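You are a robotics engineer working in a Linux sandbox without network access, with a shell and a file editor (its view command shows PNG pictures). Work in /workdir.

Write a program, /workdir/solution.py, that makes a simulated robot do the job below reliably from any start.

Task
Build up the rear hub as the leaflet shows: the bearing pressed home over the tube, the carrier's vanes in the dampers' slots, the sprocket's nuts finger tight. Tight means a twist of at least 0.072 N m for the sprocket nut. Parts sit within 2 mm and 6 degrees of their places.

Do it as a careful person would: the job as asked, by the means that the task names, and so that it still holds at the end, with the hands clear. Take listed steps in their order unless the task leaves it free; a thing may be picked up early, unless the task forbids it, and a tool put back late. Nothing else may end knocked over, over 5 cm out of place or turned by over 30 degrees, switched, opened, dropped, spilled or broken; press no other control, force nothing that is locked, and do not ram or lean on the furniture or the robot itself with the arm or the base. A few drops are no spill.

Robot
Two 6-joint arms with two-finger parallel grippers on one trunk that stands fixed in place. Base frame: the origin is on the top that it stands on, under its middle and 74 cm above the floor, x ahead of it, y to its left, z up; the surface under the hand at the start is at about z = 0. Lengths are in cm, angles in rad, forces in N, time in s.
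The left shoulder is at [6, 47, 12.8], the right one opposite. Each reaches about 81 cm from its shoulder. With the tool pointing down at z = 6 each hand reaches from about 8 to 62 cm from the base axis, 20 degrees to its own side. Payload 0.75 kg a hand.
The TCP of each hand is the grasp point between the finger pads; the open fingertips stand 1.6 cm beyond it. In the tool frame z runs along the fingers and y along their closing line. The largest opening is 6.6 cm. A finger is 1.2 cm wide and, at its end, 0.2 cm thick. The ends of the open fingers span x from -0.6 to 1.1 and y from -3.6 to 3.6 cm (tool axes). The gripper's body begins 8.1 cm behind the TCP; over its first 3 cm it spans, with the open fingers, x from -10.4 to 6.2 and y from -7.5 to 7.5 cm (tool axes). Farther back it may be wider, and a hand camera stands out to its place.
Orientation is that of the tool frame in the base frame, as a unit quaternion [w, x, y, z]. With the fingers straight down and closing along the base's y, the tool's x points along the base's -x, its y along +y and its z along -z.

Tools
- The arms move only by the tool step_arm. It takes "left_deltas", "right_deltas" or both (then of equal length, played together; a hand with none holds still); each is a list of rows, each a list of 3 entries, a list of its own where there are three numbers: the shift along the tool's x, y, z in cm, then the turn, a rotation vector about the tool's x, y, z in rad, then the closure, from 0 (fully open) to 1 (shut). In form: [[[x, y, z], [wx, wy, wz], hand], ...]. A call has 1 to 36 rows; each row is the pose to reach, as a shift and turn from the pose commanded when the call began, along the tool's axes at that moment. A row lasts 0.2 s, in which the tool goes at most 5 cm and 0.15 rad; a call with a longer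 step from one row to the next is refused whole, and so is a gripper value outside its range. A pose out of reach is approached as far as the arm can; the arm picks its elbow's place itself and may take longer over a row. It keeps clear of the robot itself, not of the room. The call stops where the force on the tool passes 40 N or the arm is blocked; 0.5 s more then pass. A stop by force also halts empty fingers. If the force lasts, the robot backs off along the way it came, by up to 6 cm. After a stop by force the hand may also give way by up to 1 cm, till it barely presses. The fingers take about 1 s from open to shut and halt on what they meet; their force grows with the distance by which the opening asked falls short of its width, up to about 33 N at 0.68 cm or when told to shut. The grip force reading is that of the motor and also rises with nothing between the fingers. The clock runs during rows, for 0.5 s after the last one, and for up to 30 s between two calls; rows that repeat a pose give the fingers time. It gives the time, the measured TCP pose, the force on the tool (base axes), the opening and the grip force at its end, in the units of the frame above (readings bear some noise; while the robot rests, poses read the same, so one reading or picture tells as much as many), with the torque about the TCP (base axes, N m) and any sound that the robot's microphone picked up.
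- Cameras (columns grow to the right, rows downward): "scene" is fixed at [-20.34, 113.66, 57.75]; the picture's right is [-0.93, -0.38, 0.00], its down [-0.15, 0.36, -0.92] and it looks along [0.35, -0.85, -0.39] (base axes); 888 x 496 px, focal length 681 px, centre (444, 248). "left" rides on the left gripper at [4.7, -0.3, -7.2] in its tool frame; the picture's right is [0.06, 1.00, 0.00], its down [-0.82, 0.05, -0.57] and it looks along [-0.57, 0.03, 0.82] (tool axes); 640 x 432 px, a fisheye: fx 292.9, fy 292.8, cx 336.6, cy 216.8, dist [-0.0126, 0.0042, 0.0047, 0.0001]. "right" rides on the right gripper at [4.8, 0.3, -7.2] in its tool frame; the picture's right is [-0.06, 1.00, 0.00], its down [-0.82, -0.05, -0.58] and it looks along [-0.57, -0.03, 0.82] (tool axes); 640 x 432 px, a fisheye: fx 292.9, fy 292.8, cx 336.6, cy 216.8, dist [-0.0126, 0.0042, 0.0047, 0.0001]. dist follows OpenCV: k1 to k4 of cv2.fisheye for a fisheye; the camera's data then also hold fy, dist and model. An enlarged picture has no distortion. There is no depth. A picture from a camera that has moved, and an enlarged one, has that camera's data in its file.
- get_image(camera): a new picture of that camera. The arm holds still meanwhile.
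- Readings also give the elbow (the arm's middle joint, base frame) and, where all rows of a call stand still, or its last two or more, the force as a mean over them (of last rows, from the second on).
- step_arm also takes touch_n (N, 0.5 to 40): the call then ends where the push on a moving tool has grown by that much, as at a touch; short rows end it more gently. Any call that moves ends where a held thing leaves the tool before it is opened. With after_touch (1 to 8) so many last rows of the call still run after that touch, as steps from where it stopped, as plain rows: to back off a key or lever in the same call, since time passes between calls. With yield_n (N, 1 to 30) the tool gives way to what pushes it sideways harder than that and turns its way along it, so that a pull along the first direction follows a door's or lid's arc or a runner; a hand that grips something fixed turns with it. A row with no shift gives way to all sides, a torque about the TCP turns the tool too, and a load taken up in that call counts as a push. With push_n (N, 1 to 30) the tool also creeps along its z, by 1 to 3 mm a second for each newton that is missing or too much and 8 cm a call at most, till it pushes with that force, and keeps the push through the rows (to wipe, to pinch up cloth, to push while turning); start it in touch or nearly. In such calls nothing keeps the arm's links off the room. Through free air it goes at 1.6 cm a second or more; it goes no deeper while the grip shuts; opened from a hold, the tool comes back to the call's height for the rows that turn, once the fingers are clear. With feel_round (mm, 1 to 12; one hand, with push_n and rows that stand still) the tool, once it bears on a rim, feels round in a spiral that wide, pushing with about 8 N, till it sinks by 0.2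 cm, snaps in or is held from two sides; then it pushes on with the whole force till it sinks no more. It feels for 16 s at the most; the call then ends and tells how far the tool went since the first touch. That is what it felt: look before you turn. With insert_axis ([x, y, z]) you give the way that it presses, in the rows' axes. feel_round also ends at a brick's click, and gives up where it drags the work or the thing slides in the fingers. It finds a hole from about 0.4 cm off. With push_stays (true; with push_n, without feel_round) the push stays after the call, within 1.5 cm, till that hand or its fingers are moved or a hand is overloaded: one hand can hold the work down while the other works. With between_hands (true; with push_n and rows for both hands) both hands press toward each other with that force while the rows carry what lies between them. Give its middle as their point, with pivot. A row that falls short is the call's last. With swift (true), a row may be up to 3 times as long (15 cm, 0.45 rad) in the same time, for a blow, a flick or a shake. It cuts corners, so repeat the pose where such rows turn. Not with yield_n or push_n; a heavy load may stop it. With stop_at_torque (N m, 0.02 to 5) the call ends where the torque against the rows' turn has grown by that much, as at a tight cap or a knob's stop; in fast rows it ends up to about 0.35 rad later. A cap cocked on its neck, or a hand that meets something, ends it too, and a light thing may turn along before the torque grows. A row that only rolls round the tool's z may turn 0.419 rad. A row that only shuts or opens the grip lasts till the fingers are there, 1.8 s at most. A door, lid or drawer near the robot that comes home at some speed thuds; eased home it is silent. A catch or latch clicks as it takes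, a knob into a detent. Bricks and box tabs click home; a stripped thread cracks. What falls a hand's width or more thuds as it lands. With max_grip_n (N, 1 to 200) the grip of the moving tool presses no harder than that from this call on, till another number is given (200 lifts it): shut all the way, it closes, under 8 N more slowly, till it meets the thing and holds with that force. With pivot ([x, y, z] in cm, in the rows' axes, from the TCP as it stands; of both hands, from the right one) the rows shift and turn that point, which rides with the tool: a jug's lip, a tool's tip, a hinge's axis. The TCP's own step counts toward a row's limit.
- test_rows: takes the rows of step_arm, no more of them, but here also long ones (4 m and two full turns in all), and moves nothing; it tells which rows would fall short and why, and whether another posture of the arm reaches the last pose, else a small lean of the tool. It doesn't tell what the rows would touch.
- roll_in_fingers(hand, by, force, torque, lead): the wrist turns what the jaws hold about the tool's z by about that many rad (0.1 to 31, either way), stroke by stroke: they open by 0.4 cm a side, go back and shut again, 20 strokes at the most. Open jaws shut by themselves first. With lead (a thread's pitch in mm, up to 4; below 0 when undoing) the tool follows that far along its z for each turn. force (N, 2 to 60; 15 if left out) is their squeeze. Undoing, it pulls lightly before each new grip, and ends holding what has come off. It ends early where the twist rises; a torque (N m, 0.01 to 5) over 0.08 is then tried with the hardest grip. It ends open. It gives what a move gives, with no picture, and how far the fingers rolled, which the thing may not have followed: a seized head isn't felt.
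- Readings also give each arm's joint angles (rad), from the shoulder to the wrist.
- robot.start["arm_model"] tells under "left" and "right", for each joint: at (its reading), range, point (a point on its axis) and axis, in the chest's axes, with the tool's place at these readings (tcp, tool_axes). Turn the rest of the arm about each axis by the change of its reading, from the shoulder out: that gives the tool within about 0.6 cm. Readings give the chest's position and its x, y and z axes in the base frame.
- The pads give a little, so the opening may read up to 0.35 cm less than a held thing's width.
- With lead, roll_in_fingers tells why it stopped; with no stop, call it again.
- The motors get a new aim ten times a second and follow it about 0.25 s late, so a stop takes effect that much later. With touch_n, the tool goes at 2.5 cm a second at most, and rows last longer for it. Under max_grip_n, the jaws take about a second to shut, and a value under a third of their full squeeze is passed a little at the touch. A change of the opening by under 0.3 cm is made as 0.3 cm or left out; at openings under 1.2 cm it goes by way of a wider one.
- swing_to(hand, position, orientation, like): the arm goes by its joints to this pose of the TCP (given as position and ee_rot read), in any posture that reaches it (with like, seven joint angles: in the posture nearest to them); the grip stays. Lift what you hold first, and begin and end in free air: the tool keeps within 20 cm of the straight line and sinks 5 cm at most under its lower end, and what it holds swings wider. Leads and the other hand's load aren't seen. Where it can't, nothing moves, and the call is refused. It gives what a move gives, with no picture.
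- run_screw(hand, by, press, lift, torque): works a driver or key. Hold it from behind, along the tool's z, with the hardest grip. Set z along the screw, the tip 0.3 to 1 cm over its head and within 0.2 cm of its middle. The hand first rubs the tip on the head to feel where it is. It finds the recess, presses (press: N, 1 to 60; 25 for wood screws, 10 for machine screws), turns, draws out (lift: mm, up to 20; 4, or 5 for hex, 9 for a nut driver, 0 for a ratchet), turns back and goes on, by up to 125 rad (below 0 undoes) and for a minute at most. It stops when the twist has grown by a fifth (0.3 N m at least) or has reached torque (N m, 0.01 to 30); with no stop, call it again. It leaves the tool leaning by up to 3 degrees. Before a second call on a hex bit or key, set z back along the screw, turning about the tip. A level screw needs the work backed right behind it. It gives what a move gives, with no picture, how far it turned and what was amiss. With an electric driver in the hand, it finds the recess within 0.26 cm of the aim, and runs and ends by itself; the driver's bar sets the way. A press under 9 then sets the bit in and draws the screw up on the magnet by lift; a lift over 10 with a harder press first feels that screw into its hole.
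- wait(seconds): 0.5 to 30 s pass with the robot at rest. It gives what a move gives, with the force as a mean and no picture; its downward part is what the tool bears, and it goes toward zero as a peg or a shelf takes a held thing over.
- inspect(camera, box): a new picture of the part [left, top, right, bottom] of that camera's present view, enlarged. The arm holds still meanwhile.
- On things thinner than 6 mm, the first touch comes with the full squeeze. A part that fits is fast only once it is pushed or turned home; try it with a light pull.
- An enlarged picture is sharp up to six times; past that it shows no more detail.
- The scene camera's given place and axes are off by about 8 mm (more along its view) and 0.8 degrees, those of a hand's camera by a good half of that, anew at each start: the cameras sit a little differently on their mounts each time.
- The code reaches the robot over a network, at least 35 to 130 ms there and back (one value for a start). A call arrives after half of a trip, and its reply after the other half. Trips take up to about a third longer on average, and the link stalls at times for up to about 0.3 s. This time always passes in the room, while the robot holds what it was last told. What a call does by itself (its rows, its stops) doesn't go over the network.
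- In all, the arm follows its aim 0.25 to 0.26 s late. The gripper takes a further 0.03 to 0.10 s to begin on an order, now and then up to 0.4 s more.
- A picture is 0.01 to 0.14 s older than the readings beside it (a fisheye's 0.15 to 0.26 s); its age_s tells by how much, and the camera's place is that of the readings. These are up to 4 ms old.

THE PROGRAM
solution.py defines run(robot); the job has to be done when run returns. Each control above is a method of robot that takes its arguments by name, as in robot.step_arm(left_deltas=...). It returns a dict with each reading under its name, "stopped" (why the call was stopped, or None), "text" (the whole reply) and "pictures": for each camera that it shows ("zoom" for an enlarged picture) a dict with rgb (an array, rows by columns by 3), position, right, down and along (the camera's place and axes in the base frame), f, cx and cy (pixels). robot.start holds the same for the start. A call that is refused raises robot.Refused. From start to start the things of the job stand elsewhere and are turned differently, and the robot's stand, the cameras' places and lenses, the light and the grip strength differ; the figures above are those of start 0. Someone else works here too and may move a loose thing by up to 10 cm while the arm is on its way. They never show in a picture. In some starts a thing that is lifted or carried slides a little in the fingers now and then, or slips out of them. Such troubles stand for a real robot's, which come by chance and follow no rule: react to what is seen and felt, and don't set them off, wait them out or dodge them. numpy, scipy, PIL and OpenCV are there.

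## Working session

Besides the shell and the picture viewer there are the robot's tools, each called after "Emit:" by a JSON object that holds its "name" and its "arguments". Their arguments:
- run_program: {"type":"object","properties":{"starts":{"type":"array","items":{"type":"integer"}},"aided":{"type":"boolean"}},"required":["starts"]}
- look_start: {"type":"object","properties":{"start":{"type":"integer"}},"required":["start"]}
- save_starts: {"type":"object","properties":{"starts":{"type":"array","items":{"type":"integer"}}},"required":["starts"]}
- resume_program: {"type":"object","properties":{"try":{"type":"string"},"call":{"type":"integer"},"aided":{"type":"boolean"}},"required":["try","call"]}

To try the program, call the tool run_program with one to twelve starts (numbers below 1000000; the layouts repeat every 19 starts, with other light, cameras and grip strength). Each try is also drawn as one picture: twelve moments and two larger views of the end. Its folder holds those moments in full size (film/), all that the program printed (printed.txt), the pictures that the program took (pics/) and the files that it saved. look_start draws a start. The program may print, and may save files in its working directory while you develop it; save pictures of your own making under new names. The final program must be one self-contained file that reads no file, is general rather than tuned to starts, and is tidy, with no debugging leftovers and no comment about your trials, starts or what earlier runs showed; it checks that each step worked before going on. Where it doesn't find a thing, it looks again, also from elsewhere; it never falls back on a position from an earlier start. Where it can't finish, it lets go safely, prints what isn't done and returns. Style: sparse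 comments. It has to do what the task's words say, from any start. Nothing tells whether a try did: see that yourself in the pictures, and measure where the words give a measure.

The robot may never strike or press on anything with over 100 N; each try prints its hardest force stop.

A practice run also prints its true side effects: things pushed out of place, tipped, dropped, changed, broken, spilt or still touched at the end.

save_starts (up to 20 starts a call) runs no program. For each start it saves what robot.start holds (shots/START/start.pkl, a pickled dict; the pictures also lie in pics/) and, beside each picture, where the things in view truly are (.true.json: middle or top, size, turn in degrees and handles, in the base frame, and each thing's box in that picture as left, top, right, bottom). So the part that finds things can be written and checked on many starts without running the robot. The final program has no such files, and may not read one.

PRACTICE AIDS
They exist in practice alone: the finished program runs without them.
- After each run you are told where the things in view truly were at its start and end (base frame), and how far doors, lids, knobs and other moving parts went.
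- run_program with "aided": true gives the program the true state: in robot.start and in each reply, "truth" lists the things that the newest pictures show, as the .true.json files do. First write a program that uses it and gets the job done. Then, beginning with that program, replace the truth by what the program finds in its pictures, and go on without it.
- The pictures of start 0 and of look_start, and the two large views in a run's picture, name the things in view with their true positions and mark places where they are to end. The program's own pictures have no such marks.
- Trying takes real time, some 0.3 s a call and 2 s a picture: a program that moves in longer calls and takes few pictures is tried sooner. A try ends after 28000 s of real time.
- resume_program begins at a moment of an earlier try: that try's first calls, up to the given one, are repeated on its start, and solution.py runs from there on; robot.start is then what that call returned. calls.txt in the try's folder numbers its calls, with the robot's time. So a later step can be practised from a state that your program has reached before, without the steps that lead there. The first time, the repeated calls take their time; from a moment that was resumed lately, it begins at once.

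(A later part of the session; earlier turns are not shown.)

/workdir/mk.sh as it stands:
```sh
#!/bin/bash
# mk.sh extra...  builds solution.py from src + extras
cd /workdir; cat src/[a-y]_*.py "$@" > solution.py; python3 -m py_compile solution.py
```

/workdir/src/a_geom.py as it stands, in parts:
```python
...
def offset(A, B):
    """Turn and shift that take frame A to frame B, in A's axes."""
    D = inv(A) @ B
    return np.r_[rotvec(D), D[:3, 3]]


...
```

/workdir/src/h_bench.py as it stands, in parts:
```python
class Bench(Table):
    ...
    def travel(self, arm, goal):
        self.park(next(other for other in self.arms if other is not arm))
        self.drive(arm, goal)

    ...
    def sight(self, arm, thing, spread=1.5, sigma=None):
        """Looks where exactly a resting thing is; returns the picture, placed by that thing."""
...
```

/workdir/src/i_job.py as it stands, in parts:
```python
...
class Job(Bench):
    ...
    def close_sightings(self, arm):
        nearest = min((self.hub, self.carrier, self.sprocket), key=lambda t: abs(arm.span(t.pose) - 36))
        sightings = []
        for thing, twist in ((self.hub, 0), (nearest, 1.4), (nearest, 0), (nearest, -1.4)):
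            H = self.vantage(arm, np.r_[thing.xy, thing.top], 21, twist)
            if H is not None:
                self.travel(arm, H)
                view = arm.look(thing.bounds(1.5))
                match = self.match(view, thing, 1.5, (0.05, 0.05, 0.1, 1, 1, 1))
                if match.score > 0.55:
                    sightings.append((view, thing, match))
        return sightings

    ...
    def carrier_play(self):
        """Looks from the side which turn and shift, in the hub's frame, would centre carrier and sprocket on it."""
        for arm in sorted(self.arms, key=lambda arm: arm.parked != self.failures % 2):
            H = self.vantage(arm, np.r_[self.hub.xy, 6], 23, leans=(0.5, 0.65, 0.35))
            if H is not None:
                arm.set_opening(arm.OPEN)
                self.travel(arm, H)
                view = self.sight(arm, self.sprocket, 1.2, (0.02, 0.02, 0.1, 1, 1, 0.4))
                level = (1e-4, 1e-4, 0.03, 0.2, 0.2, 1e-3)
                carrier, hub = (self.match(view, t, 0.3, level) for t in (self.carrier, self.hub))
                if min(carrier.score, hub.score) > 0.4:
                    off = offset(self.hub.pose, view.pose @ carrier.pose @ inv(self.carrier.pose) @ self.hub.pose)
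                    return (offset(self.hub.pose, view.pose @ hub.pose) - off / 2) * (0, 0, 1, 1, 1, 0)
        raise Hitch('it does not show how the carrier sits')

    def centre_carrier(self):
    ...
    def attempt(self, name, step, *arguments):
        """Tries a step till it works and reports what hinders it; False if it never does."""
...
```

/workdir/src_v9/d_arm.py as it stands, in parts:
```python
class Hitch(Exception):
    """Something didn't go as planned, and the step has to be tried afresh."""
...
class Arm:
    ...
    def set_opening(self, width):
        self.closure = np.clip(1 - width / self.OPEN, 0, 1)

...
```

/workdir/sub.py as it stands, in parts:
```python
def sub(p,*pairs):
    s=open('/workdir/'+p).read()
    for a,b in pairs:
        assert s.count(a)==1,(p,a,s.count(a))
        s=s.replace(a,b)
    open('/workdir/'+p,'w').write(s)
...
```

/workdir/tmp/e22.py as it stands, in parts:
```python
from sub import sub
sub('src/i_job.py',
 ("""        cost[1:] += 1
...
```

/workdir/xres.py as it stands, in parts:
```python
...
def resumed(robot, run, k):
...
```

```bash
cd /workdir && cat src/b_view.py; cat rp.py; cat st.py
```

```text
# ---------------------------------------------------------------- pictures

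class View:
    """One picture. Poses in it are in the camera's frame; `told` is where the camera is said to be."""

    def __init__(self, picture):
        self.size = np.array(picture['rgb'].shape[1::-1])
        self.f = np.array([picture['f'], picture.get('fy', picture['f'])])
        self.centre = np.array([picture['cx'], picture['cy']]) - 0.5
        self.dist = picture['dist'] if picture.get('model') == 'fisheye' else None
        U, _, V = np.linalg.svd(np.array([picture['right'], picture['down'], picture['along']]).T)
        self.told = self.pose = frame(picture['position'], U @ V)
        tone = np.sqrt(picture['rgb'].astype(np.float32))
        tone = cv2.GaussianBlur(tone * float(180 / max(np.percentile(tone[::8, ::8], 75), 6)), (0, 0), 0.9)
        self.marked = (cv2.Sobel(tone, -1, 1, 0) ** 2 + cv2.Sobel(tone, -1, 0, 1) ** 2).sum(2) > 60 ** 2
        self.tone, self.free = (100 * tone).astype(np.uint16), np.ones(tone.shape[:2], np.uint8)
        if self.dist is not None:
            v, u = np.indices(self.free.shape)
            self.free[np.hypot(u - self.centre[0], v - self.centre[1]) > 1.06 * self.f[0]] = 0

    def pixels(self, P):
        if self.dist is None:
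            return P[..., :2] / np.maximum(P[..., 2:], 0.1) * self.f + self.centre
        r = norm(P[..., :2], axis=-1, keepdims=True) + 1e-9
        theta = np.minimum(np.arctan2(r, P[..., 2:]), 1.5)
        return P[..., :2] / r * theta * np.polyval([*self.dist[::-1], 1], theta ** 2) * self.f + self.centre

    def rays(self, uv):
        xy = (np.asarray(uv, float) - self.centre) / self.f
        if self.dist is not None:
            r = theta = norm(xy, axis=-1, keepdims=True) + 1e-9
            for _ in range(4):
                theta = r / np.polyval([*self.dist[::-1], 1], theta ** 2)
            return np.concatenate([xy / r * np.sin(theta), np.cos(theta)], -1)
        return np.concatenate([xy, np.ones_like(xy[..., :1])], -1)

    def shows(self, uv):
        i = np.clip(np.rint(uv).astype(int), 0, self.size - 1)
        return (uv > 3).all(-1) & (uv < self.size - 4).all(-1) & (self.free[i[..., 1], i[..., 0]] > 0)

    def area(self, points, margin=0):
        """The pixels that the hull of these points covers."""
        mask, points = np.zeros_like(self.free), points[points[:, 2] > 0.5]
        if len(points) > 2:
            hull = cv2.convexHull(np.clip(self.pixels(points), -3000, 3000).astype(np.int32))
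            cv2.fillConvexPoly(mask, hull, 1)
            cv2.polylines(mask, [hull], True, 1, 2 * margin + 1)
        return mask > 0

    def block(self, points):
        self.free[self.area(points, 3)] = 0

    def rule_out(self, shape, C, others):
        """Masks the edges of a known shape, so that no other can claim them."""
        E = self.unhidden(shape, C, shape.samples(inv(C)[:3, 3]), others)
        dashes = put(C, E[:, None, :3] + E[:, None, 3:] * np.array([[-1], [1]]) * min(0.3, shape.radius / 8))
        cv2.polylines(self.free, np.rint(self.pixels(dashes)).clip(-3000, 3000).astype(np.int32), False, 0, 3)

    def marks(self, points):
        """How many pixels of sharp edges show within the hull of these points; the bare table has next to none."""
        return int((self.area(points) & self.marked & (self.free > 0)).sum())

    def busy(self, points, radius):
        """Whether sharp edges show within a radius of each of these points of the base frame."""
        P = put(inv(self.pose), points)
        uv = self.pixels(P)
        u, v = np.clip(uv.astype(int), 0, self.size - 1).T
        away = cv2.distanceTransform((~self.marked | (self.free == 0)).astype(np.uint8), cv2.DIST_L2, 3)
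        return self.shows(uv) & (away[v, u] * P[:, 2] < radius * self.f[0])

    def clues(self, z, step, least):
        """The squares of a level grid in which the picture shows something."""
        rays = self.rays(np.argwhere(self.marked & (self.free > 0))[:, ::-1]) @ self.pose[:3, :3].T
        rays, eye = rays[rays[:, 2] < -0.6 * norm(rays, axis=1)], self.pose[:3, 3]
        squares = np.rint((eye[:2] + rays[:, :2] * (z - eye[2]) / rays[:, 2:]) / step) @ (1, 1j)
        squares, counts = np.unique(squares, return_counts=True)
        return [(s.real * step, s.imag * step) for s in squares[counts >= least]]

    @staticmethod
    def unhidden(shape, C, E, others):
        for other, D in [(shape, C), *others]:
            E = E[~other.hides(put(inv(D) @ C, E[:, :3]), inv(D)[:3, 3])]
        return E

    def outline(self, shape, C, others=()):
        """The visible edge samples of a shape at C: places on the shape, pixels, unit normals."""
        E = shape.samples(inv(C)[:3, 3])
        E = self.unhidden(shape, C, E[self.shows(self.pixels(put(C, E[:, :3])))], others)
        uv = self.pixels(put(C, E[:, :3]))
        t = self.pixels(put(C, E[:, :3] + 0.01 * E[:, 3:])) - uv
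        t /= norm(t, axis=1)[:, None] + 1e-12
        return E[:, :3], uv, t[:, ::-1] * (-1, 1)

    def edges(self, uv, normal, reach):
        """For each sample, how far along its normal the likeliest edge lies, and how strong it is."""
        k = np.arange(-int(2 * reach + 2), int(2 * reach + 2) + 1.0)
        profile = 0
        for side in (-1.5, 0, 1.5):
            q = uv[:, None] + normal[:, None] * k[:, None] + side * normal[:, None, ::-1] * (1, -1)
            profile = profile + cv2.remap(self.tone, q.astype(np.float32), None, cv2.INTER_LINEAR,
                                          borderMode=cv2.BORDER_REPLICATE) / np.float32(300)
        g = norm(profile[:, 2:] - profile[:, :-2], axis=2)
        a, b, c, k = g[:, :-2], g[:, 1:-1], g[:, 2:], k[2:-2]
        merit = np.minimum(b, 25) ** 0.7 * ((b > a) & (b >= c)) * np.exp(-0.5 * (k / reach) ** 2)
        i, j = np.arange(len(g)), merit.argmax(1)
        a, b, c = a[i, j], b[i, j], c[i, j]
        shift = k[j] + np.clip(0.5 * (a - c) / np.minimum(a - 2 * b + c, -1e-6), -1, 1)
        return shift, np.clip((b - 3) / 9, 0, 1) * (merit[i, j] > 0)

    def measure(self, shape, C, others, reach):
        """For each sample that shows: how it moves with the shape's pose, and its edge's offset and strength."""
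        P, uv, normal = self.outline(shape, C, others)
        if not len(P):
            return np.zeros((0, 8))
        g = np.stack([((self.pixels(put(C, P + 0.01 * e)) - uv) * normal).sum(1) / 0.01 for e in np.eye(3)], 1)
        return np.column_stack([np.cross(P, g), g, *self.edges(uv, normal, reach)])

    def fit(self, shape, C, sigma, others=(), reaches=(7, 5, 3, 2, 1.5)):
        return settle(lambda D, reach: self.measure(shape, D, others, reach), C, sigma, reaches)

    def seek(self, shape, C, spread, turns=(0.0,), others=(), count=2):
        """The likeliest poses within `spread` of C, found by sliding the outline over the picture seen square on."""
        eye = inv(C)[:3, 3]
        cell = max(min(0.2, shape.radius / 11), norm(eye) / self.f[0], spread / 170)
        n, outlines = int(np.ceil(spread / cell)), []
        for turn in turns:
            T = upright(yaw=turn)
            E = self.unhidden(shape, C @ T, shape.samples(put(inv(T), eye)), others)
            ends = [put(T, P) - eye for P in (E[:, :3], E[:, :3] + 0.01 * E[:, 3:])]
            a, b = (eye[:2] + P[:, :2] * (shape.level - eye[2]) / np.minimum(P[:, 2:], -1) for P in ends)
            near = norm(a, axis=1) < shape.radius + 2 * shape.height + 3
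            outlines.append(np.c_[edge_kind(b - a), np.rint(a / cell).astype(int)][near])
        m = max(abs(outline[:, 1:]).max(initial=1) for outline in outlines)
        maps = self.edge_maps(C @ upright(z=shape.level), cell, n + m)
        votes = np.zeros((len(turns), 2 * n + 1, 2 * n + 1), np.float32)
        for tally, outline in zip(votes, outlines):
            for kind, u, v in outline + (0, m, m):
                tally += maps[kind, v:v + 2 * n + 1, u:u + 2 * n + 1]
            tally /= len(outline) + 5
        best, found = votes.max(0), []
        for _ in range(count):
            v, u = np.unravel_index(best.argmax(), best.shape)
            found.append(C @ upright((u - n) * cell, (v - n) * cell, 0, turns[votes[:, v, u].argmax()]))
            cv2.circle(best, (int(u), int(v)), max(3, int(min(spread / 5, shape.radius / 2) / cell)), -1e6, -1)
        return found

    def votes(self, shape, spots):
        """How well a shape's edges show, for each of its attitudes (rows) and each spot for its middle (columns)."""
        spots = put(inv(self.pose), spots)
        centre = (spots.min(0) + spots.max(0)) / 2
        C, distance = frame(centre, tipping(-centre)), norm(centre)

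        def cells(P):
            return np.rint(P[..., :2] / (1 - P[..., 2:] / distance) / shape.grain).astype(int)
        R = (self.pose @ C)[:3, :3].T @ shape.attitudes
        E = shape.aspects[(R[:, 2] @ DIRECTIONS.T).argmax(1)]
        outlines, along = cells(E[..., :3] @ R.transpose(0, 2, 1)), E[..., 3:] @ R.transpose(0, 2, 1)
        places, which = np.unique(cells(put(inv(C), spots)), axis=0, return_inverse=True)
        m, n = abs(outlines).max(), abs(places).max()
        maps = self.edge_maps(C, shape.grain, n + m, 3)
        patches = np.array([maps[:, v:v + 2 * m + 1, u:u + 2 * m + 1].ravel() for u, v in places + n], np.float32)
        index = (edge_kind(along) * (2 * m + 1) + outlines[..., 1] + m) * (2 * m + 1) + outlines[..., 0] + m
        ones, starts = np.ones(index.size, np.float32), np.arange(len(R) + 1) * index.shape[1]
        picks = sparse.csr_matrix((ones, index.ravel(), starts), (len(R), patches.shape[1]))
        return (picks @ (100 * patches.T)).astype(np.int16)[:, which.ravel()]

    def edge_maps(self, C, cell, n, fine=1):
        """How clearly an edge of each of eight directions shows, over a square of the plane of C."""
        size = (2 * n + 1) * fine
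        steps = (np.arange(2 * size) + 0.5 - size) * cell / fine / 2
        uv = self.pixels(C[:3, 3] + steps[:, None, None] * C[:3, 1] + steps[:, None] * C[:3, 0]).astype(np.float32)
        warped = (cv2.remap(image, uv, None, cv2.INTER_LINEAR) for image in (self.tone, self.free.astype(np.float32)))
        flat, free = (cv2.resize(image, (size, size), interpolation=cv2.INTER_AREA) for image in warped)
        gx, gy = cv2.Sobel(flat, cv2.CV_32F, 1, 0) / 800, cv2.Sobel(flat, cv2.CV_32F, 0, 1) / 800
        xx, xy, yy = (gx * gx).sum(2), (gx * gy).sum(2), (gy * gy).sum(2)
        normals = polar(1, np.arange(8) * PI / 8).T.tolist()
        power = np.array([xx * c * c + 2 * xy * c * s + yy * s * s for c, s in normals])
        top = power.max(0) + 1e-6
        maps = (power / top) ** 2 / (1 + 5 / np.sqrt(top)) * (free > 0.99)
        maps = maps.reshape(8, 2 * n + 1, fine, 2 * n + 1, fine).max((2, 4))
        return np.array([cv2.GaussianBlur(m, (0, 0), 0.7) for m in maps - 0.7 * maps.mean(0)])


class Match:
    def __init__(self, pose, score, samples, info):
        self.pose, self.score, self.samples, self.info = pose, score, samples, info


def settle(measure, expected, sigma, reaches):
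    """Settles a shape's edges on those of the pictures, with `expected` +- `sigma` as what is known before."""
    sigma = np.diag(sigma) if np.ndim(sigma) == 1 else sigma
    pose, prior = expected, inv(sigma @ sigma.T)
    for reach in reaches:
        rows = measure(pose, reach)
        if len(rows) < 12:
            return Match(pose, 0.0, 0, prior * 0)
        J, shift, strength, step, known = rows[:, :6], rows[:, 6], rows[:, 7], np.zeros(6), offset(pose, expected)
        for scale in (1.0, 0.6, 0.35, 0.3):
            w = strength / (1 + ((shift - J @ step) / (scale * reach)) ** 2) / (0.25 + 0.004 * len(rows))
            info = J.T @ (J * w[:, None])
            step = np.linalg.solve(info + prior, J.T @ (w * shift) + prior @ known)
        pose = pose @ nudge(step)
    agree = strength * np.exp(-0.5 * ((shift - J @ step) / 0.9) ** 2)
    return Match(pose, float(agree.mean()), len(rows), info)
from dev import *
class Replay:
    Refused=type('Refused',(Exception,),{})
    def __init__(s,run):
        d='runs/'+run; s.L,out=loadlog(d); s.files=[o[0] for o in out]; s.k=0; s.n=0
        s.start=dict(s.L[0][2]); s.start['pictures']={c:dict(p,rgb=cv2.imread('%s/pics/000_%s.png'%(d,c))[:,:,::-1].copy() if os.path.exists('%s/pics/000_%s.png'%(d,c)) else np.zeros((432,640,3),np.uint8)) for c,p in s.start['pictures'].items()}
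    def __getattr__(s,name):
        def call(**kw):
            s.n+=1; n,_,r=s.L[s.n]
            if n!=name: raise StopIteration('diverged at %d'%s.n)
            r=dict(r)
            if n in('inspect','get_image'):
                r['pictures']={c:dict(p,rgb=cv2.imread(s.files[s.k])[:,:,::-1].copy()) for c,p in r['pictures'].items()}; s.k+=1
            return r
        return call
def view_at(job,run,call):
    """the View of a logged inspect call, with job's calibration"""
    L,out=loadlog('runs/'+run); idx=[i for i,e in enumerate(L) if e[0] in('inspect','get_image')]; f,kw,r,last=out[idx.index(call)]
    arm=job.arms[kw['camera']=='right']; arm.note(last); v=View(dict(r['pictures']['zoom'],rgb=cv2.imread(f)[:,:,::-1].copy()))
    v.arm,v.q,v.pose,v.load=arm,arm.q,arm.camera(arm.q),None
    for side in (-1,1): v.block(put(inv(arm.mount),finger_body(arm.width,side)))
    return v
from dev import *
SH={s.name:s for s in (HUB,TUBE,BEARING,DAMPER,CARRIER,SPROCKET,NUT,STAND)}
def restore(job,blob):
    S=pickle.loads(blob); job.leaflet=S['leaflet']
    for a,d in zip(job.arms,S['arms']): a.__dict__.update(d)
    job.things=[]
    for d in S['things']:
        t=Thing(SH[d['shape']]); t.__dict__.update({k:v for k,v in d.items() if k!='shape'}); job.things.append(t)
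    job.hub,job.carrier,job.sprocket=job.things[:3]
def state(run,k):
    st=pickle.load(open('runs/%s/log.pkl'%run,'rb'))[0][2]
    st['pictures']={c:dict(p,rgb=np.zeros((432,640,3),np.uint8)) for c,p in st['pictures'].items()}
    class R: start=st; Refused=Exception
    job=Job(R); S=pickle.load(open('runs/%s/states.pkl'%run,'rb')); restore(job,S[k if k>=0 else len(S)+k][1]); return job
```

```bash
cd /workdir && cp -r src src_v10a && cat > tmp/ed.py <<'EOF'
from sub import sub
sub('src/i_job.py',
('''        """Looks from the side which turn and shift, in the hub's frame, would centre carrier and sprocket on it."""
        for arm in''','''        """Looks from both sides which turn and shift, in the hub's frame, would centre carrier and sprocket on it."""
        moves = []
        for arm in'''),
('''            if H is not None:
                arm.set_opening(arm.OPEN)
                self.travel(arm, H)
                view = self.sight(arm, self.sprocket, 1.2''','''            if H is not None and not (moves and self.failures):
                arm.set_opening(arm.OPEN)
                self.travel(arm, H)
                view = self.sight(arm, self.sprocket, 1.2'''),
('''                    return (offset(self.hub.pose, view.pose @ hub.pose) - off / 2) * (0, 0, 1, 1, 1, 0)
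        raise Hitch('it does not show how the carrier sits')
''','''                    moves.append(offset(self.hub.pose, view.pose @ hub.pose) - off / 2)
        if not moves:
            raise Hitch('it does not show how the carrier sits')
        return np.mean(moves, 0) * (0, 0, 1, 1, 1, 0)
'''))
EOF
PYTHONPATH=.:tmp:$PYTHONPATH python3 tmp/ed.py && diff src/i_job.py src_v10a/i_job.py; grep -n "def place" -A16 src/f_table.py; cat xres.py; cat x15.py | head -40
```

```text
351,352c351
<         """Looks from both sides which turn and shift, in the hub's frame, would centre carrier and sprocket on it."""
<         moves = []
---
>         """Looks from the side which turn and shift, in the hub's frame, would centre carrier and sprocket on it."""
355c354
<             if H is not None and not (moves and self.failures):
---
>             if H is not None:
363,366c362,363
<                     moves.append(offset(self.hub.pose, view.pose @ hub.pose) - off / 2)
<         if not moves:
<             raise Hitch('it does not show how the carrier sits')
<         return np.mean(moves, 0) * (0, 0, 1, 1, 1, 0)
---
>                     return (offset(self.hub.pose, view.pose @ hub.pose) - off / 2) * (0, 0, 1, 1, 1, 0)
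>         raise Hitch('it does not show how the carrier sits')
112:    def place(self, thing, pose):
113-        """Notes where a thing is; what is fitted together moves together."""
114-        if thing.pose is not None and thing.fitted:
115-            turn = wrap(heading(pose) - heading(thing.pose), 2 * PI / thing.shape.fold)
116-            change = upright(*pose[:3, 3], heading(thing.pose) + turn) @ inv(thing.pose)
117-            for part in self.stack:
118-                part.pose, part.known = change @ part.pose, True
119-        else:
120-            thing.pose, thing.known = pose, True
121-
122-    def miss(self, thing):
123-        self.doubted.append((thing.shape, thing.pose))
124-        if thing.askew:
125-            thing.lose(thing.pose)
126-        for part in self.things:
127-            if part is thing or part.fitted and thing.fitted:
128-                part.known = False

# ---- resume (dev only)
def resumed(robot, run, k):
    SH = {s.name: s for s in (HUB, TUBE, BEARING, DAMPER, CARRIER, SPROCKET, NUT, STAND)}
    now = robot.start; st = _pk.load(open('/workdir/runs/%s/log.pkl' % run, 'rb'))[0][2]
    st['pictures'] = {c: dict(p, rgb=np.zeros((432, 640, 3), np.uint8)) for c, p in st['pictures'].items()}
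    robot.start = st; job = Job(robot); S = _pk.loads(_pk.load(open('/workdir/runs/%s/states.pkl' % run, 'rb'))[k][1]); job.leaflet = S['leaflet']
    for a, d in zip(job.arms, S['arms']): a.__dict__.update(d); a.finger_matches = [1]
    job.things = []
    for d in S['things']:
        t = Thing(SH[d['shape']]); t.__dict__.update({k: v for k, v in d.items() if k != 'shape'}); job.things.append(t)
    job.hub, job.carrier, job.sprocket = job.things[:3]
    return job

# ---- displaced assembly (dev only)
_CASES = {787: ('047_start413', 12, (32.5, 1.5)), None: ('047_start415', 13, (30.5, -6))}
def _run(robot):
    name, k, target = _CASES[787 if abs(robot.start['clock'] - 787) < 2 else None]
    job = resumed(robot, name, k); old = job.hub.pose.copy(); job.failures = 0
    for _ in range(3):
        move = frame((*np.array(target) - job.hub.xy, 0))
        if norm(move[:3, 3]) < 1: break
        way = job.plan([job.carrier], lambda _, arm, grip: 0.1 * max(arm.span(move @ job.hub.pose), arm.span(job.hub.pose)), move[:3, 3])
        job.attempt('displace', job.slide, move, *way)
        if not job.crown.known: job.look_for([job.crown])
    job.stand_down(); print('displaced to', job.hub.xy)
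    change = old @ inv(job.hub.pose)
    for t in job.stack: t.pose = change @ t.pose
    steps = [*((f'nut {n}', job.fit_nut, n) for n in range(k - 9, 5)), ('centring the carrier', job.centre_carrier)]
    for step in steps:
        if not job.attempt(*step): print('Not done', step[0]); break
    job.attempt('clearing the hands', job.stand_down)
```

```bash
cd /workdir && cat > x16.py <<'EOF'

# ---- centring only (dev only)
def _run(robot):
    job = resumed(robot, '054_start504', 14)
    job.attempt('centring the carrier', job.centre_carrier)
    job.attempt('clearing the hands', job.stand_down)
EOF
./mk.sh devrobot.py xdev.py xres.py x16.py && sed -n 798,806p runs/054_start504/calls.txt; cat devrobot.py | head -50
```

```text
798 1377.2 s step_arm
799 1378.3 s step_arm
800 1379.3 s step_arm
801 1380.6 s step_arm
802 1384.0 s step_arm
803 1384.0 s inspect
804 1388.8 s step_arm


# ---- dev only
import pickle as _pk, time as _tm
np.set_printoptions(suppress=True, linewidth=170, precision=3)
class Rec:
    def __init__(s, robot):
        s.r = robot; s.start = robot.start; s.Refused = robot.Refused; s.truth = {}; s.n = 0; s.npic = 0
        s.log = [('start', {}, s.strip(robot.start))]; s.see(robot.start); s.last_truth = robot.start.get('truth')
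    def strip(s, r):
        o = {k: v for k, v in r.items() if k != 'pictures'}
        o['pictures'] = {c: {k: v for k, v in p.items() if k != 'rgb'} for c, p in r.get('pictures', {}).items()}
        return o
    def see(s, r):
        t = r.get('truth')
        if t: s.last_truth = t
    def things(s, name):
        t = s.last_truth; t = t['things'] if isinstance(t, dict) else t
        return [x for x in t if name in x['name']]
    def __getattr__(s, name):
        def call(**kw):
            try: r = getattr(s.r, name)(**kw)
            except s.Refused as e: T_('!! HITCH refused', str(e)[:200]); raise
            s.n += 1; s.npic += len(r.get('pictures', {})); s.see(r)
            s.log.append((name, kw, s.strip(r))); return r
        return call
    def save(s): _pk.dump(s.log, open('log.pkl', 'wb'))
def true_pose(t): return upright(t['centre'][0], t['centre'][1], t['foot_top_z'][0], np.radians(t['yaw']))
def fmt(T): return '(%.2f %.2f %.2f | %.1f tilt %.1f)' % (*T[:3, 3], np.degrees(heading(T)), np.degrees(tilt(T)))
def fd(d): return '[%.2f %.2f %.2f deg | %.2f %.2f %.2f]' % (*np.degrees(d[:3]), *d[3:])
```

Emit:
{"name": "resume_program", "arguments": {"try": "054_start504", "call": 801, "aided": true}}

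```text
start 504: the program ran to its end; ended at 1428 s after 27 calls; force stops 0; side effects: none; picture: runs/055_start504/film.png
truly, at the start (base frame, cm): rear wheel hub middle [13.7, 13.1, 3.5], turned 103.0 degrees; distance tube middle [34.7, -44.5, 2.4], turned 24.0 degrees; rubber damper middle [20.7, -5.0, 1.2], turned 152.0 degrees; rubber damper middle [8.9, -8.2, 1.2], turned -148.0 degrees; rubber damper middle [50.5, -38.1, 1.2], turned -7.0 degrees; rubber damper middle [20.6, -25.7, 1.2], turned -124.0 degrees; sprocket carrier middle [39.3, -23.9, 2.3], turned 5.0 degrees; rear sprocket middle [39.5, 16.0, 2.5], turned -90.0 degrees; wheel bearing middle [36.8, -36.1, 0.6], turned 48.0 degrees; sprocket nut middle [29.1, 22.2, 0.5], turned 35.0 degrees; sprocket nut middle [45.3, 0.3, 0.5], turned 111.0 degrees; sprocket nut middle [32.7, 1.6, 0.5], turned -99.0 degrees; sprocket nut middle [22.9, 25.4, 0.5], turned 100.0 degrees; leaflet middle [65.4, -15.5, 13.3], turned -90.0 degrees
truly, at the end (base frame, cm): rear wheel hub middle [20.2, 0.3, 3.5], turned 103.0 degrees; rubber damper middle [21.2, -3.4, 5.8], turned -77.0 degrees; rubber damper middle [16.5, -0.5, 5.8], turned -167.0 degrees; rubber damper middle [24.1, 1.2, 5.8], turned 13.0 degrees; rubber damper middle [19.4, 4.1, 5.8], turned 103.0 degrees; sprocket carrier middle [20.2, 0.3, 7.7], turned 13.0 degrees; rear sprocket middle [20.2, 0.4, 8.0], turned -166.0 degrees; wheel bearing middle [20.2, 0.3, 6.5], turned 105.0 degrees; sprocket nut middle [16.4, 2.7, 8.8], turned 7.0 degrees; sprocket nut middle [22.6, 4.2, 8.8], turned 97.0 degrees; sprocket nut middle [24.1, -2.0, 8.8], turned -172.0 degrees; sprocket nut middle [17.9, -3.5, 8.8], turned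 66.0 degrees
calls 27 hitches 0
```

```bash
cd /workdir && grep -E "PLAY|match . (carrier|hub)|GRASP" runs/055_start504/trace.txt | cut -c1-170 | head -40; ls runs/055_start504 runs/055_start504/pics
```

```text
   2    match r carrier 0.61 n195 [-0.00 0.00 -0.22 deg | -0.09 -0.12 0.12] true d(-0.3 0.2) z[5.4, 10.0] yaw -0 tilt 0
   2    match r hub 0.68 n78 [0.00 -0.00 -0.23 deg | -0.11 -0.13 0.12] true d(-0.4 0.1) z[0.0, 7.1] yaw -0 tilt 0
   5    match l carrier 0.53 n192 [0.00 0.00 -0.18 deg | -0.03 0.06 0.07] true d(-0.4 -0.0) z[5.4, 10.0] yaw -0 tilt 0
   5    match l hub 0.42 n77 [-0.00 -0.00 -0.09 deg | -0.10 -0.05 0.07] true d(-0.5 -0.0) z[0.0, 7.1] yaw -0 tilt 0
   5    PLAY [0.00 -0.00 -0.06 deg | -0.07 -0.07 0.00]
   5  GRASP carrier left (20.75 0.38 5.33 | 13.5 tilt 0.0) span 49 cost 0.0 q5 0.1 w 3.50/5.0 tilt 0
  23    match l carrier 0.49 n193 [0.00 0.00 -0.21 deg | -0.03 0.05 0.08] true d(-0.4 -0.0) z[5.4, 10.0] yaw -0 tilt 0
  23    match l hub 0.44 n79 [0.00 0.00 -0.33 deg | -0.03 0.01 0.08] true d(-0.4 -0.0) z[0.0, 7.1] yaw -0 tilt 0
  26    match r carrier 0.62 n194 [-0.00 0.00 -0.25 deg | -0.10 -0.12 0.11] true d(-0.4 0.2) z[5.4, 10.0] yaw -0 tilt 0
  26    match r hub 0.61 n76 [0.00 -0.00 -0.47 deg | -0.03 -0.06 0.11] true d(-0.4 0.1) z[0.0, 7.1] yaw 0 tilt 0
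  26    PLAY [0.00 -0.00 -0.28 deg | 0.00 -0.00 0.00]
runs/055_start504:
calls.txt
film
film.png
log.pkl
pics
printed.txt
solution.py
states.pkl
trace.txt

runs/055_start504/pics:
860_zoom.json
860_zoom.png
863_zoom.json
863_zoom.png
865_zoom.json
865_zoom.png
872_zoom.json
872_zoom.png
882_zoom.json
882_zoom.png
885_zoom.json
885_zoom.png
```

```bash
cd /workdir && ./mk.sh && awk 'length>120' solution.py | wc -l; python3 tmp/unused.py; cat src/a_geom.py src/c_kin.py src/e_cal.py
```

```text
0
never read: ['run', '_', 'tally']
undefined: []
relief {'r'}
relief {'r'}
seek {'tally'}
"""Builds up a rear hub: tube, bearing, four dampers, carrier, sprocket, four nuts. Lengths in cm."""
from collections import Counter
from contextlib import suppress
from copy import copy
from functools import cache, cached_property

import cv2
import numpy as np
from scipy import ndimage, sparse
from scipy.optimize import least_squares
from scipy.spatial.transform import Rotation

PI, UP = np.pi, np.array([0.0, 0.0, 1.0])
norm, inv = np.linalg.norm, np.linalg.inv


# ---------------------------------------------------------------- geometry

def rot(vector):
    return cv2.Rodrigues(np.array(vector, float))[0]


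def unit(vectors):
    return vectors / (norm(vectors, axis=-1, keepdims=True) + 1e-12)


def tipping(up, most=PI):
    """The shortest turn that takes the z axis to a direction, or so much of it."""
    return rot(unit(np.array([-up[1], up[0] + 1e-9, 0])) * min(np.arctan2(norm(up[:2]), up[2]), most))


def rotvec(R):
    return Rotation.from_matrix(R[:3, :3]).as_rotvec()


def frame(p=(0, 0, 0), R=None):
    T = np.eye(4)
    T[:3, 3] = p
    if R is not None:
        T[:3, :3] = R
    return T


def upright(x=0.0, y=0.0, z=0.0, yaw=0.0):
    return frame((x, y, z), rot((0, 0, yaw)))


def nudge(d):
    return frame(d[3:], rot(d[:3]))


def offset(A, B):
    """Turn and shift that take frame A to frame B, in A's axes."""
    D = inv(A) @ B
    return np.r_[rotvec(D), D[:3, 3]]


def put(T, points):
    return np.asarray(points, float) @ T[:3, :3].T + T[:3, 3]


def wrap(angle, period=2 * PI):
    return (angle + period / 2) % period - period / 2


def heading(T):
    return np.arctan2(T[1, 0], T[0, 0])


def tilt(T):
    return np.arccos(min(1.0, T[2, 2]))


def levelled(T, z=None):
    return upright(T[0, 3], T[1, 3], T[2, 3] if z is None else z, heading(T))


def apart(A, B):
    return norm(A[:2, 3] - B[:2, 3])


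def polar(r, angle):
    return np.array([r * np.cos(angle), r * np.sin(angle)])


def off_segment(points, a, b):
    """How far points of the plane lie from the segment a-b."""
    d = b - a
    t = np.clip(((points - a) * d).sum(-1) / ((d * d).sum(-1) + 1e-9), 0, 1)
    return norm(points - a - t[..., None] * d, axis=-1)


def motions(T):
    """Takes a small turn and shift given in a frame at T to the same motion in the frame that T is given in."""
    R = T[:3, :3]
    return np.block([[R, np.zeros((3, 3))], [np.cross(T[:3, 3], R.T).T, R]])


def raised(T, dz, along=UP):
    return frame(dz * along) @ T


def at_height(T, z):
    return raised(T, z - T[2, 3])


def turned(T, n):
    return [T @ upright(yaw=2 * PI * k / n) for k in range(n)]


# ---------------------------------------------------------------- shapes of the parts

def arc(r, z, n, centre=(0, 0), span=PI):
    a = ((np.arange(n) + 0.5) / n * 2 - 1) * span
    return np.c_[centre[0] + r * np.cos(a), centre[1] + r * np.sin(a), 0 * a + z, -np.sin(a), np.cos(a), 0 * a]


def drum(r, height, centre=(0, 0)):
    return np.vstack([arc(r, z, 16, centre)[:, :3] for z in (0, height)])


def line(a, b, n):
    a, b = np.array(a, float), np.array(b, float)
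    along = a + ((np.arange(n) + 0.5) / n)[:, None] * (b - a)
    return np.c_[along, np.tile((b - a) / norm(b - a), (n, 1))]


def around(edges, n, first=0.0):
    E = np.vstack(edges)
    turns = [rot((0, 0, first + 2 * PI * i / n)) for i in range(n)]
    return [np.c_[E[:, :3] @ R.T, E[:, 3:] @ R.T] for R in turns]


def edge_kind(tangents):
    """Which of eight directions an edge runs in."""
    return np.rint(np.arctan2(tangents[..., 1], tangents[..., 0]) / PI * 8 + 4).astype(int) % 8


def even_directions(n):
    z, a = 1 - (2 * np.arange(n) + 1) / n, np.arange(n) * PI * (3 - 5 ** 0.5)
    return np.c_[(np.sqrt(1 - z * z) * polar(1, a)).T, z]


DIRECTIONS = even_directions(400)


class Shape:
    """Edge samples (place, tangent), cylinders along z that show by their outline, and maps of the top and the
    underside. Fold 0 is round; a reversible shape is the same upside down."""
    CELL, VOXEL = 0.04, 0.1

    def __init__(self, name, fold, radius, height, edges, top=lambda x, y, r: 0 * r, under=lambda x, y, r: 0 * r,
                 posts=(), turns=1, reversible=False):
        self.name, self.fold, self.radius, self.height, self.reversible = name, fold, radius, height, reversible
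        self.middle, self.extent = np.array([0, 0, height / 2]), np.hypot(radius, height / 2)
        self.edges, self.posts, self.grain = np.vstack(edges), posts, max(self.extent / 9, 0.14)
        self.box = abs(self.edges[:, :2]).max(0)
        self.turns = np.arange(turns) * 2 * PI / max(fold, 1) / turns
        self.half = int(radius / self.CELL) + 6
        x, y = np.meshgrid(*[np.arange(-self.half, self.half + 1) * self.CELL] * 2, indexing='ij')
        self.top = cv2.erode(top(x, y, np.hypot(x, y)).astype(np.float32), None)
        self.under = cv2.dilate(under(x, y, np.hypot(x, y)).astype(np.float32), None)
        plan = self.showing(np.array([0, 0, 60]))
        self.level, self.detail = np.percentile(plan[:, 2], 65), len(plan)

    def squeezed(self, axis, share):
        shape = copy(self)
        shape.edges = self.edges - share * np.outer((self.edges[:, :3] - self.middle) @ axis, np.r_[axis, 0, 0, 0])
        return shape

    def samples(self, eye):
        edges = [self.edges]
        for centre, r, z0, z1, n in self.posts:
            d = eye[:2] - centre
            if norm(d) > 1.5 * r:
                for side in (-1, 1):
                    xy = centre + polar(r, np.arctan2(d[1], d[0]) + side * np.arccos(r / norm(d)))
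                    edges.append(line((*xy, z0), (*xy, z1), n))
        return np.vstack(edges)

    def contains(self, P, skin=0.0):
        i, j = np.moveaxis(np.clip(np.rint(P[..., :2] / self.CELL).astype(int) + self.half, 0, 2 * self.half), -1, 0)
        return (P[..., 2] < self.top[i, j] - skin) & (P[..., 2] > self.under[i, j] + skin)

    def hides(self, points, eye):
        ray = unit(eye - points)
        faces = ((0, self.height) - points[:, 2:]) / (ray[:, 2:] + 1e-9)
        nearest = ((self.middle - points) * ray).sum(1)
        first = np.maximum(np.maximum(faces.min(1), nearest - self.extent), 0.12)
        last = np.maximum(np.minimum(faces.max(1), nearest + self.extent), first)
        t = first[:, None] + (last - first)[:, None] * np.linspace(0, 1, 28) ** 1.5
        return self.contains(points[:, None] + ray[:, None] * t[..., None], 0.07).any(1)

    def showing(self, eye):
        E = self.samples(eye)
        return E[~self.hides(E[:, :3], eye)]

    @cached_property
    def aspects(self):
        """For each of the DIRECTIONS, evenly spread samples of the edges that show from there, about the middle."""
        aspects = []
        for direction in DIRECTIONS:
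            E = self.showing(self.middle + 25 * direction) - np.r_[self.middle, 0, 0, 0]
            plane = tipping(direction)[:, :2]
            keys = np.c_[np.rint(E[:, :3] @ plane / self.grain), edge_kind(E[:, 3:] @ plane) // 2]
            distinct = np.unique(keys, axis=0, return_index=True)[1]
            aspects.append(E[distinct[np.linspace(0, len(distinct) - 1, 80).astype(int)]])
        return np.array(aspects)

    @cached_property
    def attitudes(self):
        """Rotations that cover every way the shape can lie."""
        ups = DIRECTIONS[DIRECTIONS[:, 2] > -0.05] if self.reversible else DIRECTIONS
        turns = self.turns[::2] if len(self.turns) > 3 else self.turns
        return np.array([tipping(up) @ rot((0, 0, turn)) for up in ups for turn in turns])

    @cached_property
    def distances(self):
        halves = (np.array([self.radius, self.height / 2]) + 0.3) // self.VOXEL
        across, along = (np.arange(-n, n + 1) * self.VOXEL for n in halves)
        solid = self.contains(np.stack(np.meshgrid(across, across, along, indexing='ij'), -1) + self.middle)
        outside, inside = ndimage.distance_transform_edt(~solid), ndimage.distance_transform_edt(solid)
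        return (outside - inside + solid - 0.5) * self.VOXEL

    def gap(self, points):
        """How far points lie outside the shape; below zero, inside it."""
        half = np.array(self.distances.shape) // 2
        cells = (points - self.middle) / self.VOXEL
        within = np.clip(cells, -half, half)
        near = ndimage.map_coordinates(self.distances, (within + half).T, order=1)
        beyond = norm(cells - within, axis=1) * self.VOXEL
        return np.where(beyond > 0, np.hypot(near, beyond), near)


BOSS_TOP, SEAT, RIM, POCKET, STAND_TOP = 7.05, 5.85, 6.0, 4.6, 2.2
PLATE, STEP, STUD_TOP, BOLT_CIRCLE = 2.3, 3.1, 4.4, 4.5
STUDS = [polar(BOLT_CIRCLE, PI / 4 + k * PI / 2) for k in range(4)]
CARRIER_SEAT, NUT_FLATS, NUT_TRAVEL, THREAD_LEAD, DAMPER_AXIS = 5.4, 1.2, 0.75, 0.125, 3.85
DAMPER_BLOCK = np.array([(-1.34, 0.5), (1.835, 0.5), (1.61, 1.8), (0.98, 3.09), (0.43, 3.775), (-1.8, 1.545)])


def off_stud(x, y):
    return np.hypot(abs(x) - STUDS[0][0], abs(y) - STUDS[0][1])


def make_hub():
    edges = [arc(6.4, RIM, 72), arc(5.79, RIM, 72), arc(2.4, BOSS_TOP, 40), arc(1.95, BOSS_TOP, 36),
             arc(0.945, 5.7, 24), arc(1.1, SEAT, 16), arc(1.88, SEAT, 20), arc(7.2, 4.41, 72), arc(5.79, POCKET, 40)]
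    edges += around([line((2.6, s, 5.94), (5.6, s, 5.94), 8) for s in (-0.245, 0.245)], 4, PI / 4)
    edges += around([arc(0.16, 4.41, 4, (6.82, 0))], 20)

    def relief(x, y, r):
        rib = np.minimum(abs(x - y), abs(x + y)) < 0.35
        return np.select([r < 0.95, r < 1.9, r < 2.4, (r < 5.8) & rib, r < 5.8, r < 6.4, r < 7.2],
                         [1, SEAT, BOSS_TOP, 5.95, POCKET, RIM, 4.4], 0)
    return Shape('hub', 4, 7.2, BOSS_TOP, edges, relief, turns=12)


def make_tube():
    rings = ((0.595, 2.4, 24), (0.725, 2.4, 16), (0.825, 2.3, 24))
    edges = [arc(r, 2.4 + end * z, n) for r, z, n in rings for end in (-1, 1)]
    return Shape('tube', 0, 0.825, 4.8, edges, lambda x, y, r: ((r > 0.6) & (r < 0.825)) * 4.72,
                 posts=[(np.zeros(2), 0.825, 0.2, 4.6, 16)], reversible=True)


def make_bearing():
    rings = ((1.545, 0.6, 48), (0.888, 0.6, 36), (1.84, 0.52, 36), (0.595, 0.51, 20))
    edges = [arc(r, 0.6 + face * z, n) for r, z, n in rings for face in (-1, 1)]
    return Shape('bearing', 0, 1.85, 1.2, edges, lambda x, y, r: ((r > 0.6) & (r < 1.85)) * 1.15,
                 posts=[(np.zeros(2), 1.84, 0.15, 1.05, 4)], reversible=True)


def make_damper():
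    edges = []
    sides = list(zip(DAMPER_BLOCK, np.roll(DAMPER_BLOCK, -1, 0)))
    for flip in ((1, 1), (1, -1)):
        for a, b in sides:
            trim = 0.15 * (b - a) / norm(b - a)
            edges += [line((*(a + trim) * flip, z), (*(b - trim) * flip, z), int(norm(b - a) * 3.5) + 1)
                      for z in ((2.28,) if a[1] == b[1] else (0.03, 2.28))]
            edges.append(line((*a * flip, 0.2), (*a * flip, 2.2), 4))
    edges += [line((x, -0.45, 0.03), (x, 0.45, 0.03), 6) for x in (-1.03, 1.47)]

    def relief(x, y, r):
        block = np.all([(b[0] - a[0]) * (abs(y) - a[1]) > (b[1] - a[1]) * (x - a[0]) for a, b in sides], 0)
        return np.select([block, (abs(y) < 0.6) & (x > -1.05) & (x < 1.5)], [2.35, 0.4], 0)
    return Shape('damper', 1, 3.9, 2.4, edges, relief, turns=48)


def make_carrier():
    edges = [arc(6.4, PLATE - 0.1, 90), arc(6.4, 0.63, 72), arc(2.71, STEP, 32), arc(2.85, PLATE + 0.02, 32),
             arc(1.7, 4.6, 32), arc(1.8, STEP, 24), arc(0.63, 4.6, 24)]
    edges += [arc(r, z, 12, c) for c in STUDS for r, z in ((0.29, STUD_TOP), (0.39, PLATE))]
    vane = [line((2.95, y, z), (5.25, y, z), 7) for y in (-0.39, 0.39) for z in (0.03, 1.7)]
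    vane += [line((x, -0.3, 0.03), (x, 0.3, 0.03), 2) for x in (2.85, 5.35)]
    edges += around(vane, 4) + [arc(5.7, 0.6, 72), arc(5.7, 1.7, 40), arc(0.62, 1.7, 20)]
    posts = [(c, 0.39, PLATE + 0.1, STUD_TOP - 0.15, 9) for c in STUDS] + [(np.zeros(2), 1.8, STEP, 4.5, 5)]

    def relief(x, y, r):
        return np.select([r < 0.63, r < 1.8, r < 2.85, off_stud(x, y) < 0.39, r < 6.4],
                         [2, 4.55, STEP - 0.05, STUD_TOP - 0.05, PLATE - 0.05], 0)

    def under(x, y, r):
        return np.select([(np.minimum(abs(x), abs(y)) < 0.4) & (r > 2.85) & (r < 5.35), r > 5.7], [0, 0.6], 1.7)
    return Shape('carrier', 4, 6.4, 4.6, edges, relief, under, posts, turns=12)


def make_sprocket():
    edges, w = [], 0.417
    for z, n in ((0.6, 2), (0.0, 1)):
        window = [arc(4.03, z, 4 * n, span=w), arc(5.98, z, 6 * n, span=w)]
        window += [line((*polar(4.1, s), z), (*polar(5.9, s), z), 3 * n) for s in (-w, w)]
        edges += [arc(2.895, z, 24 * n)] + around(window, 4) + [arc(0.455, z, 6 * n, c) for c in STUDS]
    edges += around([line((7.21, 0.29 * s, 0.6), (7.55, 0.11 * s, 0.6), 1) for s in (-1, 1)], 36)
    edges += around([line((6.905, -0.05, 0.6), (6.905, 0.05, 0.6), 1)], 36, PI / 36)

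    def relief(x, y, r):
        a = np.arctan2(y, x)
        window = (abs(wrap(a, PI / 2)) < w) & (r > 4.03) & (r < 5.98)
        rim = 6.9 + 0.7 * np.clip(1.15 - abs(wrap(a, PI / 18)) / 0.062, 0, 1)
        return ((r > 2.9) & (r < rim) & ~window & (off_stud(x, y) > 0.455)) * 0.6
    return Shape('sprocket', 4, 7.6, 0.6, edges, relief, turns=20, reversible=True)


def make_nut():
    edges = [arc(0.428, 1.04, 30), arc(0.428, 0, 20), arc(0.845, 0.18, 26), arc(0.845, 0.02, 20)]
    flat = [line((0.65, -0.32, 1.04), (0.65, 0.32, 1.04), 6), line((0.65, 0.375, 0.3), (0.65, 0.375, 1), 4)]
    edges += around(flat, 6)

    def relief(x, y, r):
        return np.select([r < 0.43, r * np.cos(wrap(np.arctan2(y, x), PI / 3)) < 0.65, r < 0.85], [0, 1.05, 0.2], 0)
    return Shape('nut', 6, 0.85, 1.05, edges, relief, turns=3)


def make_stand():
    edges = [line((-5, y, z), (5, y, z), 16) for y in (2.9, 4.3) for z in (0, STAND_TOP)]
    edges += [line((x, 2.9, z), (x, 4.3, z), 3) for x in (-5, 5) for z in (0, STAND_TOP)]
    edges += [line((0.95, -2.9, 0.7), (0.95, 2.9, 0.7), 20)]

    def relief(x, y, r):
        rails, crossbar = (abs(x) < 5) & (abs(abs(y) - 3.6) < 0.7), (abs(x) < 0.95) & (abs(y) < 3)
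        return np.select([rails, crossbar], [STAND_TOP, 0.7], 0)
    return Shape('stand', 2, 6.7, STAND_TOP, around(edges, 2), relief)


def make_leaflet():
    def at(slope, y):
        return -9.65 + 0.5 * slope, y, 0.5 + 0.866 * slope
    edges = [line(at(s, -21), at(s, 21), 40) for s in (0, 29.7)] + [line(at(0, y), at(29.7, y), 30) for y in (-21, 21)]
    edges += [line(at(s, -20), at(s, 20), 20) for s in (9.7, 18.3)]
    edges += [line(at(1.15, y), at(26.75, y), 15) for y in (-6.65, 6.65)]
    return Shape('leaflet', 1, 1, 26.5, edges)


HUB, TUBE, BEARING, DAMPER = make_hub(), make_tube(), make_bearing(), make_damper()
CARRIER, SPROCKET, NUT = make_carrier(), make_sprocket(), make_nut()
STAND, LEAFLET = make_stand(), make_leaflet()
LARGE, SMALL = (HUB, CARRIER, SPROCKET), (DAMPER, BEARING, TUBE, NUT)


# ---------------------------------------------------------------- the arms
# A "hand" frame has its origin between the fingertips, z up along the fingers, x away from the camera.

TIP = frame((0, 0, 1.6), np.diag([-1.0, 1.0, -1.0]))


def about_y(a):
    c, s = np.cos(a), np.sin(a)
    return np.array([[c, 0, s], [0, 1, 0], [-s, 0, c]])


def about_z(a):
    c, s = np.cos(a), np.sin(a)
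    return np.array([[c, -s, 0], [s, c, 0], [0, 0, 1]])


def leaning(angle, towards=0.0):
    """The fingers point that far from straight down, towards a heading."""
    return frame(R=about_z(towards) @ about_y(-angle) @ about_z(-towards))


def finger_edges(width):
    edges = []
    for s in (-1, 1):
        y = width / 2 - 0.01
        edges += [line((-0.72, s * y, 0), (0.08, s * y, 0), 10),
                  line((0.216, s * (y + 0.01), 0.1), (1.453, s * (y + 0.357), 3.5), 24),
                  line((-0.861, s * (y + 0.259), 0.2), (-1.323, s * (y + 1.273), 2.5), 20)]
    return Shape('fingers', 1, 1.5, 0.0, edges)


def finger_body(width, side):
    corners = [(-0.9, 0, 0), (0.2, 0, 0), (-0.9, 0.2, 0), (0.2, 0.2, 0), (2.2, 0.55, 5.5), (-1.3, 0.3, 2.5),
               (-1.4, 1.35, 2.5), (-1.9, 2.9, 5.5), (-1.9, 0.55, 5.5), (2.2, 3.5, 5.5)]
    return (np.array(corners) + (0, width / 2, 0)) * (1, side, 1)


class Linkage:
    """Joints: waist, upper arm from upright, elbow, forearm roll, wrist bend, wrist roll."""
    LOW = np.array([-2.9, -1.2, 0.5, -1.5, 0.25, -2.85])
    HIGH = np.array([2.9, 1.35, 2.85, 1.5, 2.13, 2.85])

    def __init__(self, model, chest):
        points = np.array(model['point'])
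        self.shoulder = points[1] + chest
        self.upper, self.fore = norm(points[3] - points[1]), norm(points[5] - points[3])
        self.palm = norm(model['tcp'] - points[5]) + TIP[2, 3]

    def hand(self, q):
        waist = about_z(q[0])
        fore = waist @ about_y(q[1] + q[2])
        R = fore @ about_z(q[3]) @ about_y(q[4]) @ about_z(q[5])
        p = self.upper * (waist @ about_y(q[1]))[:, 2] + self.fore * fore[:, 2] + self.palm * R[:, 2]
        return frame(self.shoulder + p, R @ TIP[:3, :3])

    def joints(self, H):
        w = H[:3, 3] + self.palm * H[:3, 2] - self.shoulder
        a, b = self.upper, self.fore
        elbow = np.arccos(np.clip((w @ w - a * a - b * b) / (2 * a * b), -1, 1))
        waist = np.arctan2(w[1], w[0])
        upper = np.arctan2(norm(w[:2]), w[2]) - np.arctan2(b * np.sin(elbow), a + b * np.cos(elbow))
        R = (about_z(waist) @ about_y(upper + elbow)).T @ H[:3, :3] @ TIP[:3, :3]
        return np.array([waist, upper, elbow, np.arctan2(R[1, 2], R[0, 2]), np.arccos(np.clip(R[2, 2], -1, 1)),
                         np.arctan2(R[2, 1], -R[2, 0])])

    def course(self, H):
        """Bearing, range and height from the shoulder, then lean and twist: blends of these stay in reach."""
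        d = H[:3, 3] - self.shoulder
        bearing = np.arctan2(d[1], d[0])
        R = about_z(-bearing) @ H[:3, :3]
        lean = np.array([-R[1, 2], R[0, 2], 0]) / np.sinc(tilt(R) / PI)
        return np.array([bearing, norm(d[:2]), d[2], lean[0], lean[1], heading(rot(-lean) @ R)])

    def on_course(self, c):
        return frame(self.shoulder + (*polar(c[1], c[0]), c[2]), about_z(c[0]) @ rot((c[3], c[4], 0)) @ about_z(c[5]))


def weight(info, turn, shift):
    """Root of a match's information, capped by what the shapes and the arm's model are good for."""
    covariance = inv(info + 1e-6 * np.eye(6)) + np.diag([turn ** 2] * 3 + [shift ** 2] * 3)
    return np.linalg.cholesky(inv(covariance)).T


def calibrate(arms, sightings):
    """Finds the joints' zero errors and the cameras' mounts from (view, thing, match) of things at rest.

    Returns the sightings that agree with the result."""
    things = list({id(t): t for _, t, _ in sightings}.values())
    rests = [t.pose for t in things]
    usual = np.r_[0.012, 0.005, 0.005, 0.045, 0.045, 0.045, [0.009] * 3, 0.5, 0.5, 1.0]
    weights = [weight(m.info, 0.002, 0.03) for _, _, m in sightings]
    finger_weights = [[weight(m.info, 0.003, 0.03) for m in arm.finger_matches] for arm in arms]

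    def misfit(x):
        out = []
        for arm, own, roots in zip(arms, x[:12 * len(arms)].reshape(-1, 12), finger_weights):
            arm.zero, arm.mount = own[:6], arm.nominal_mount @ nudge(own[6:])
            out += [own / usual] + [W @ offset(m.pose, inv(arm.mount)) for m, W in zip(arm.finger_matches, roots)]
        for thing, rest, own in zip(things, rests, x[12 * len(arms):].reshape(-1, 3)):
            thing.pose = rest @ upright(own[0], own[1], 0, own[2])
        for (view, thing, match), W in zip(sightings, weights):
            miss = offset(match.pose, inv(view.arm.camera(view.q)) @ thing.pose)
            miss[2] = wrap(miss[2], 2 * PI / thing.shape.fold)
            out.append(W @ miss)
        return np.concatenate(out)

    x = np.concatenate([np.r_[arm.zero, offset(arm.nominal_mount, arm.mount)] for arm in arms]
                       + [np.zeros(3 * len(things))])
    x = least_squares(misfit, x, loss='soft_l1', x_scale='jac', max_nfev=25).x
    x = least_squares(misfit, x, loss='cauchy', f_scale=2.5, x_scale='jac', max_nfev=15).x
    misses = norm(misfit(x)[-6 * len(sightings):].reshape(-1, 6), axis=1)
    return [sighting for sighting, miss in zip(sightings, misses) if miss < 9]
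```

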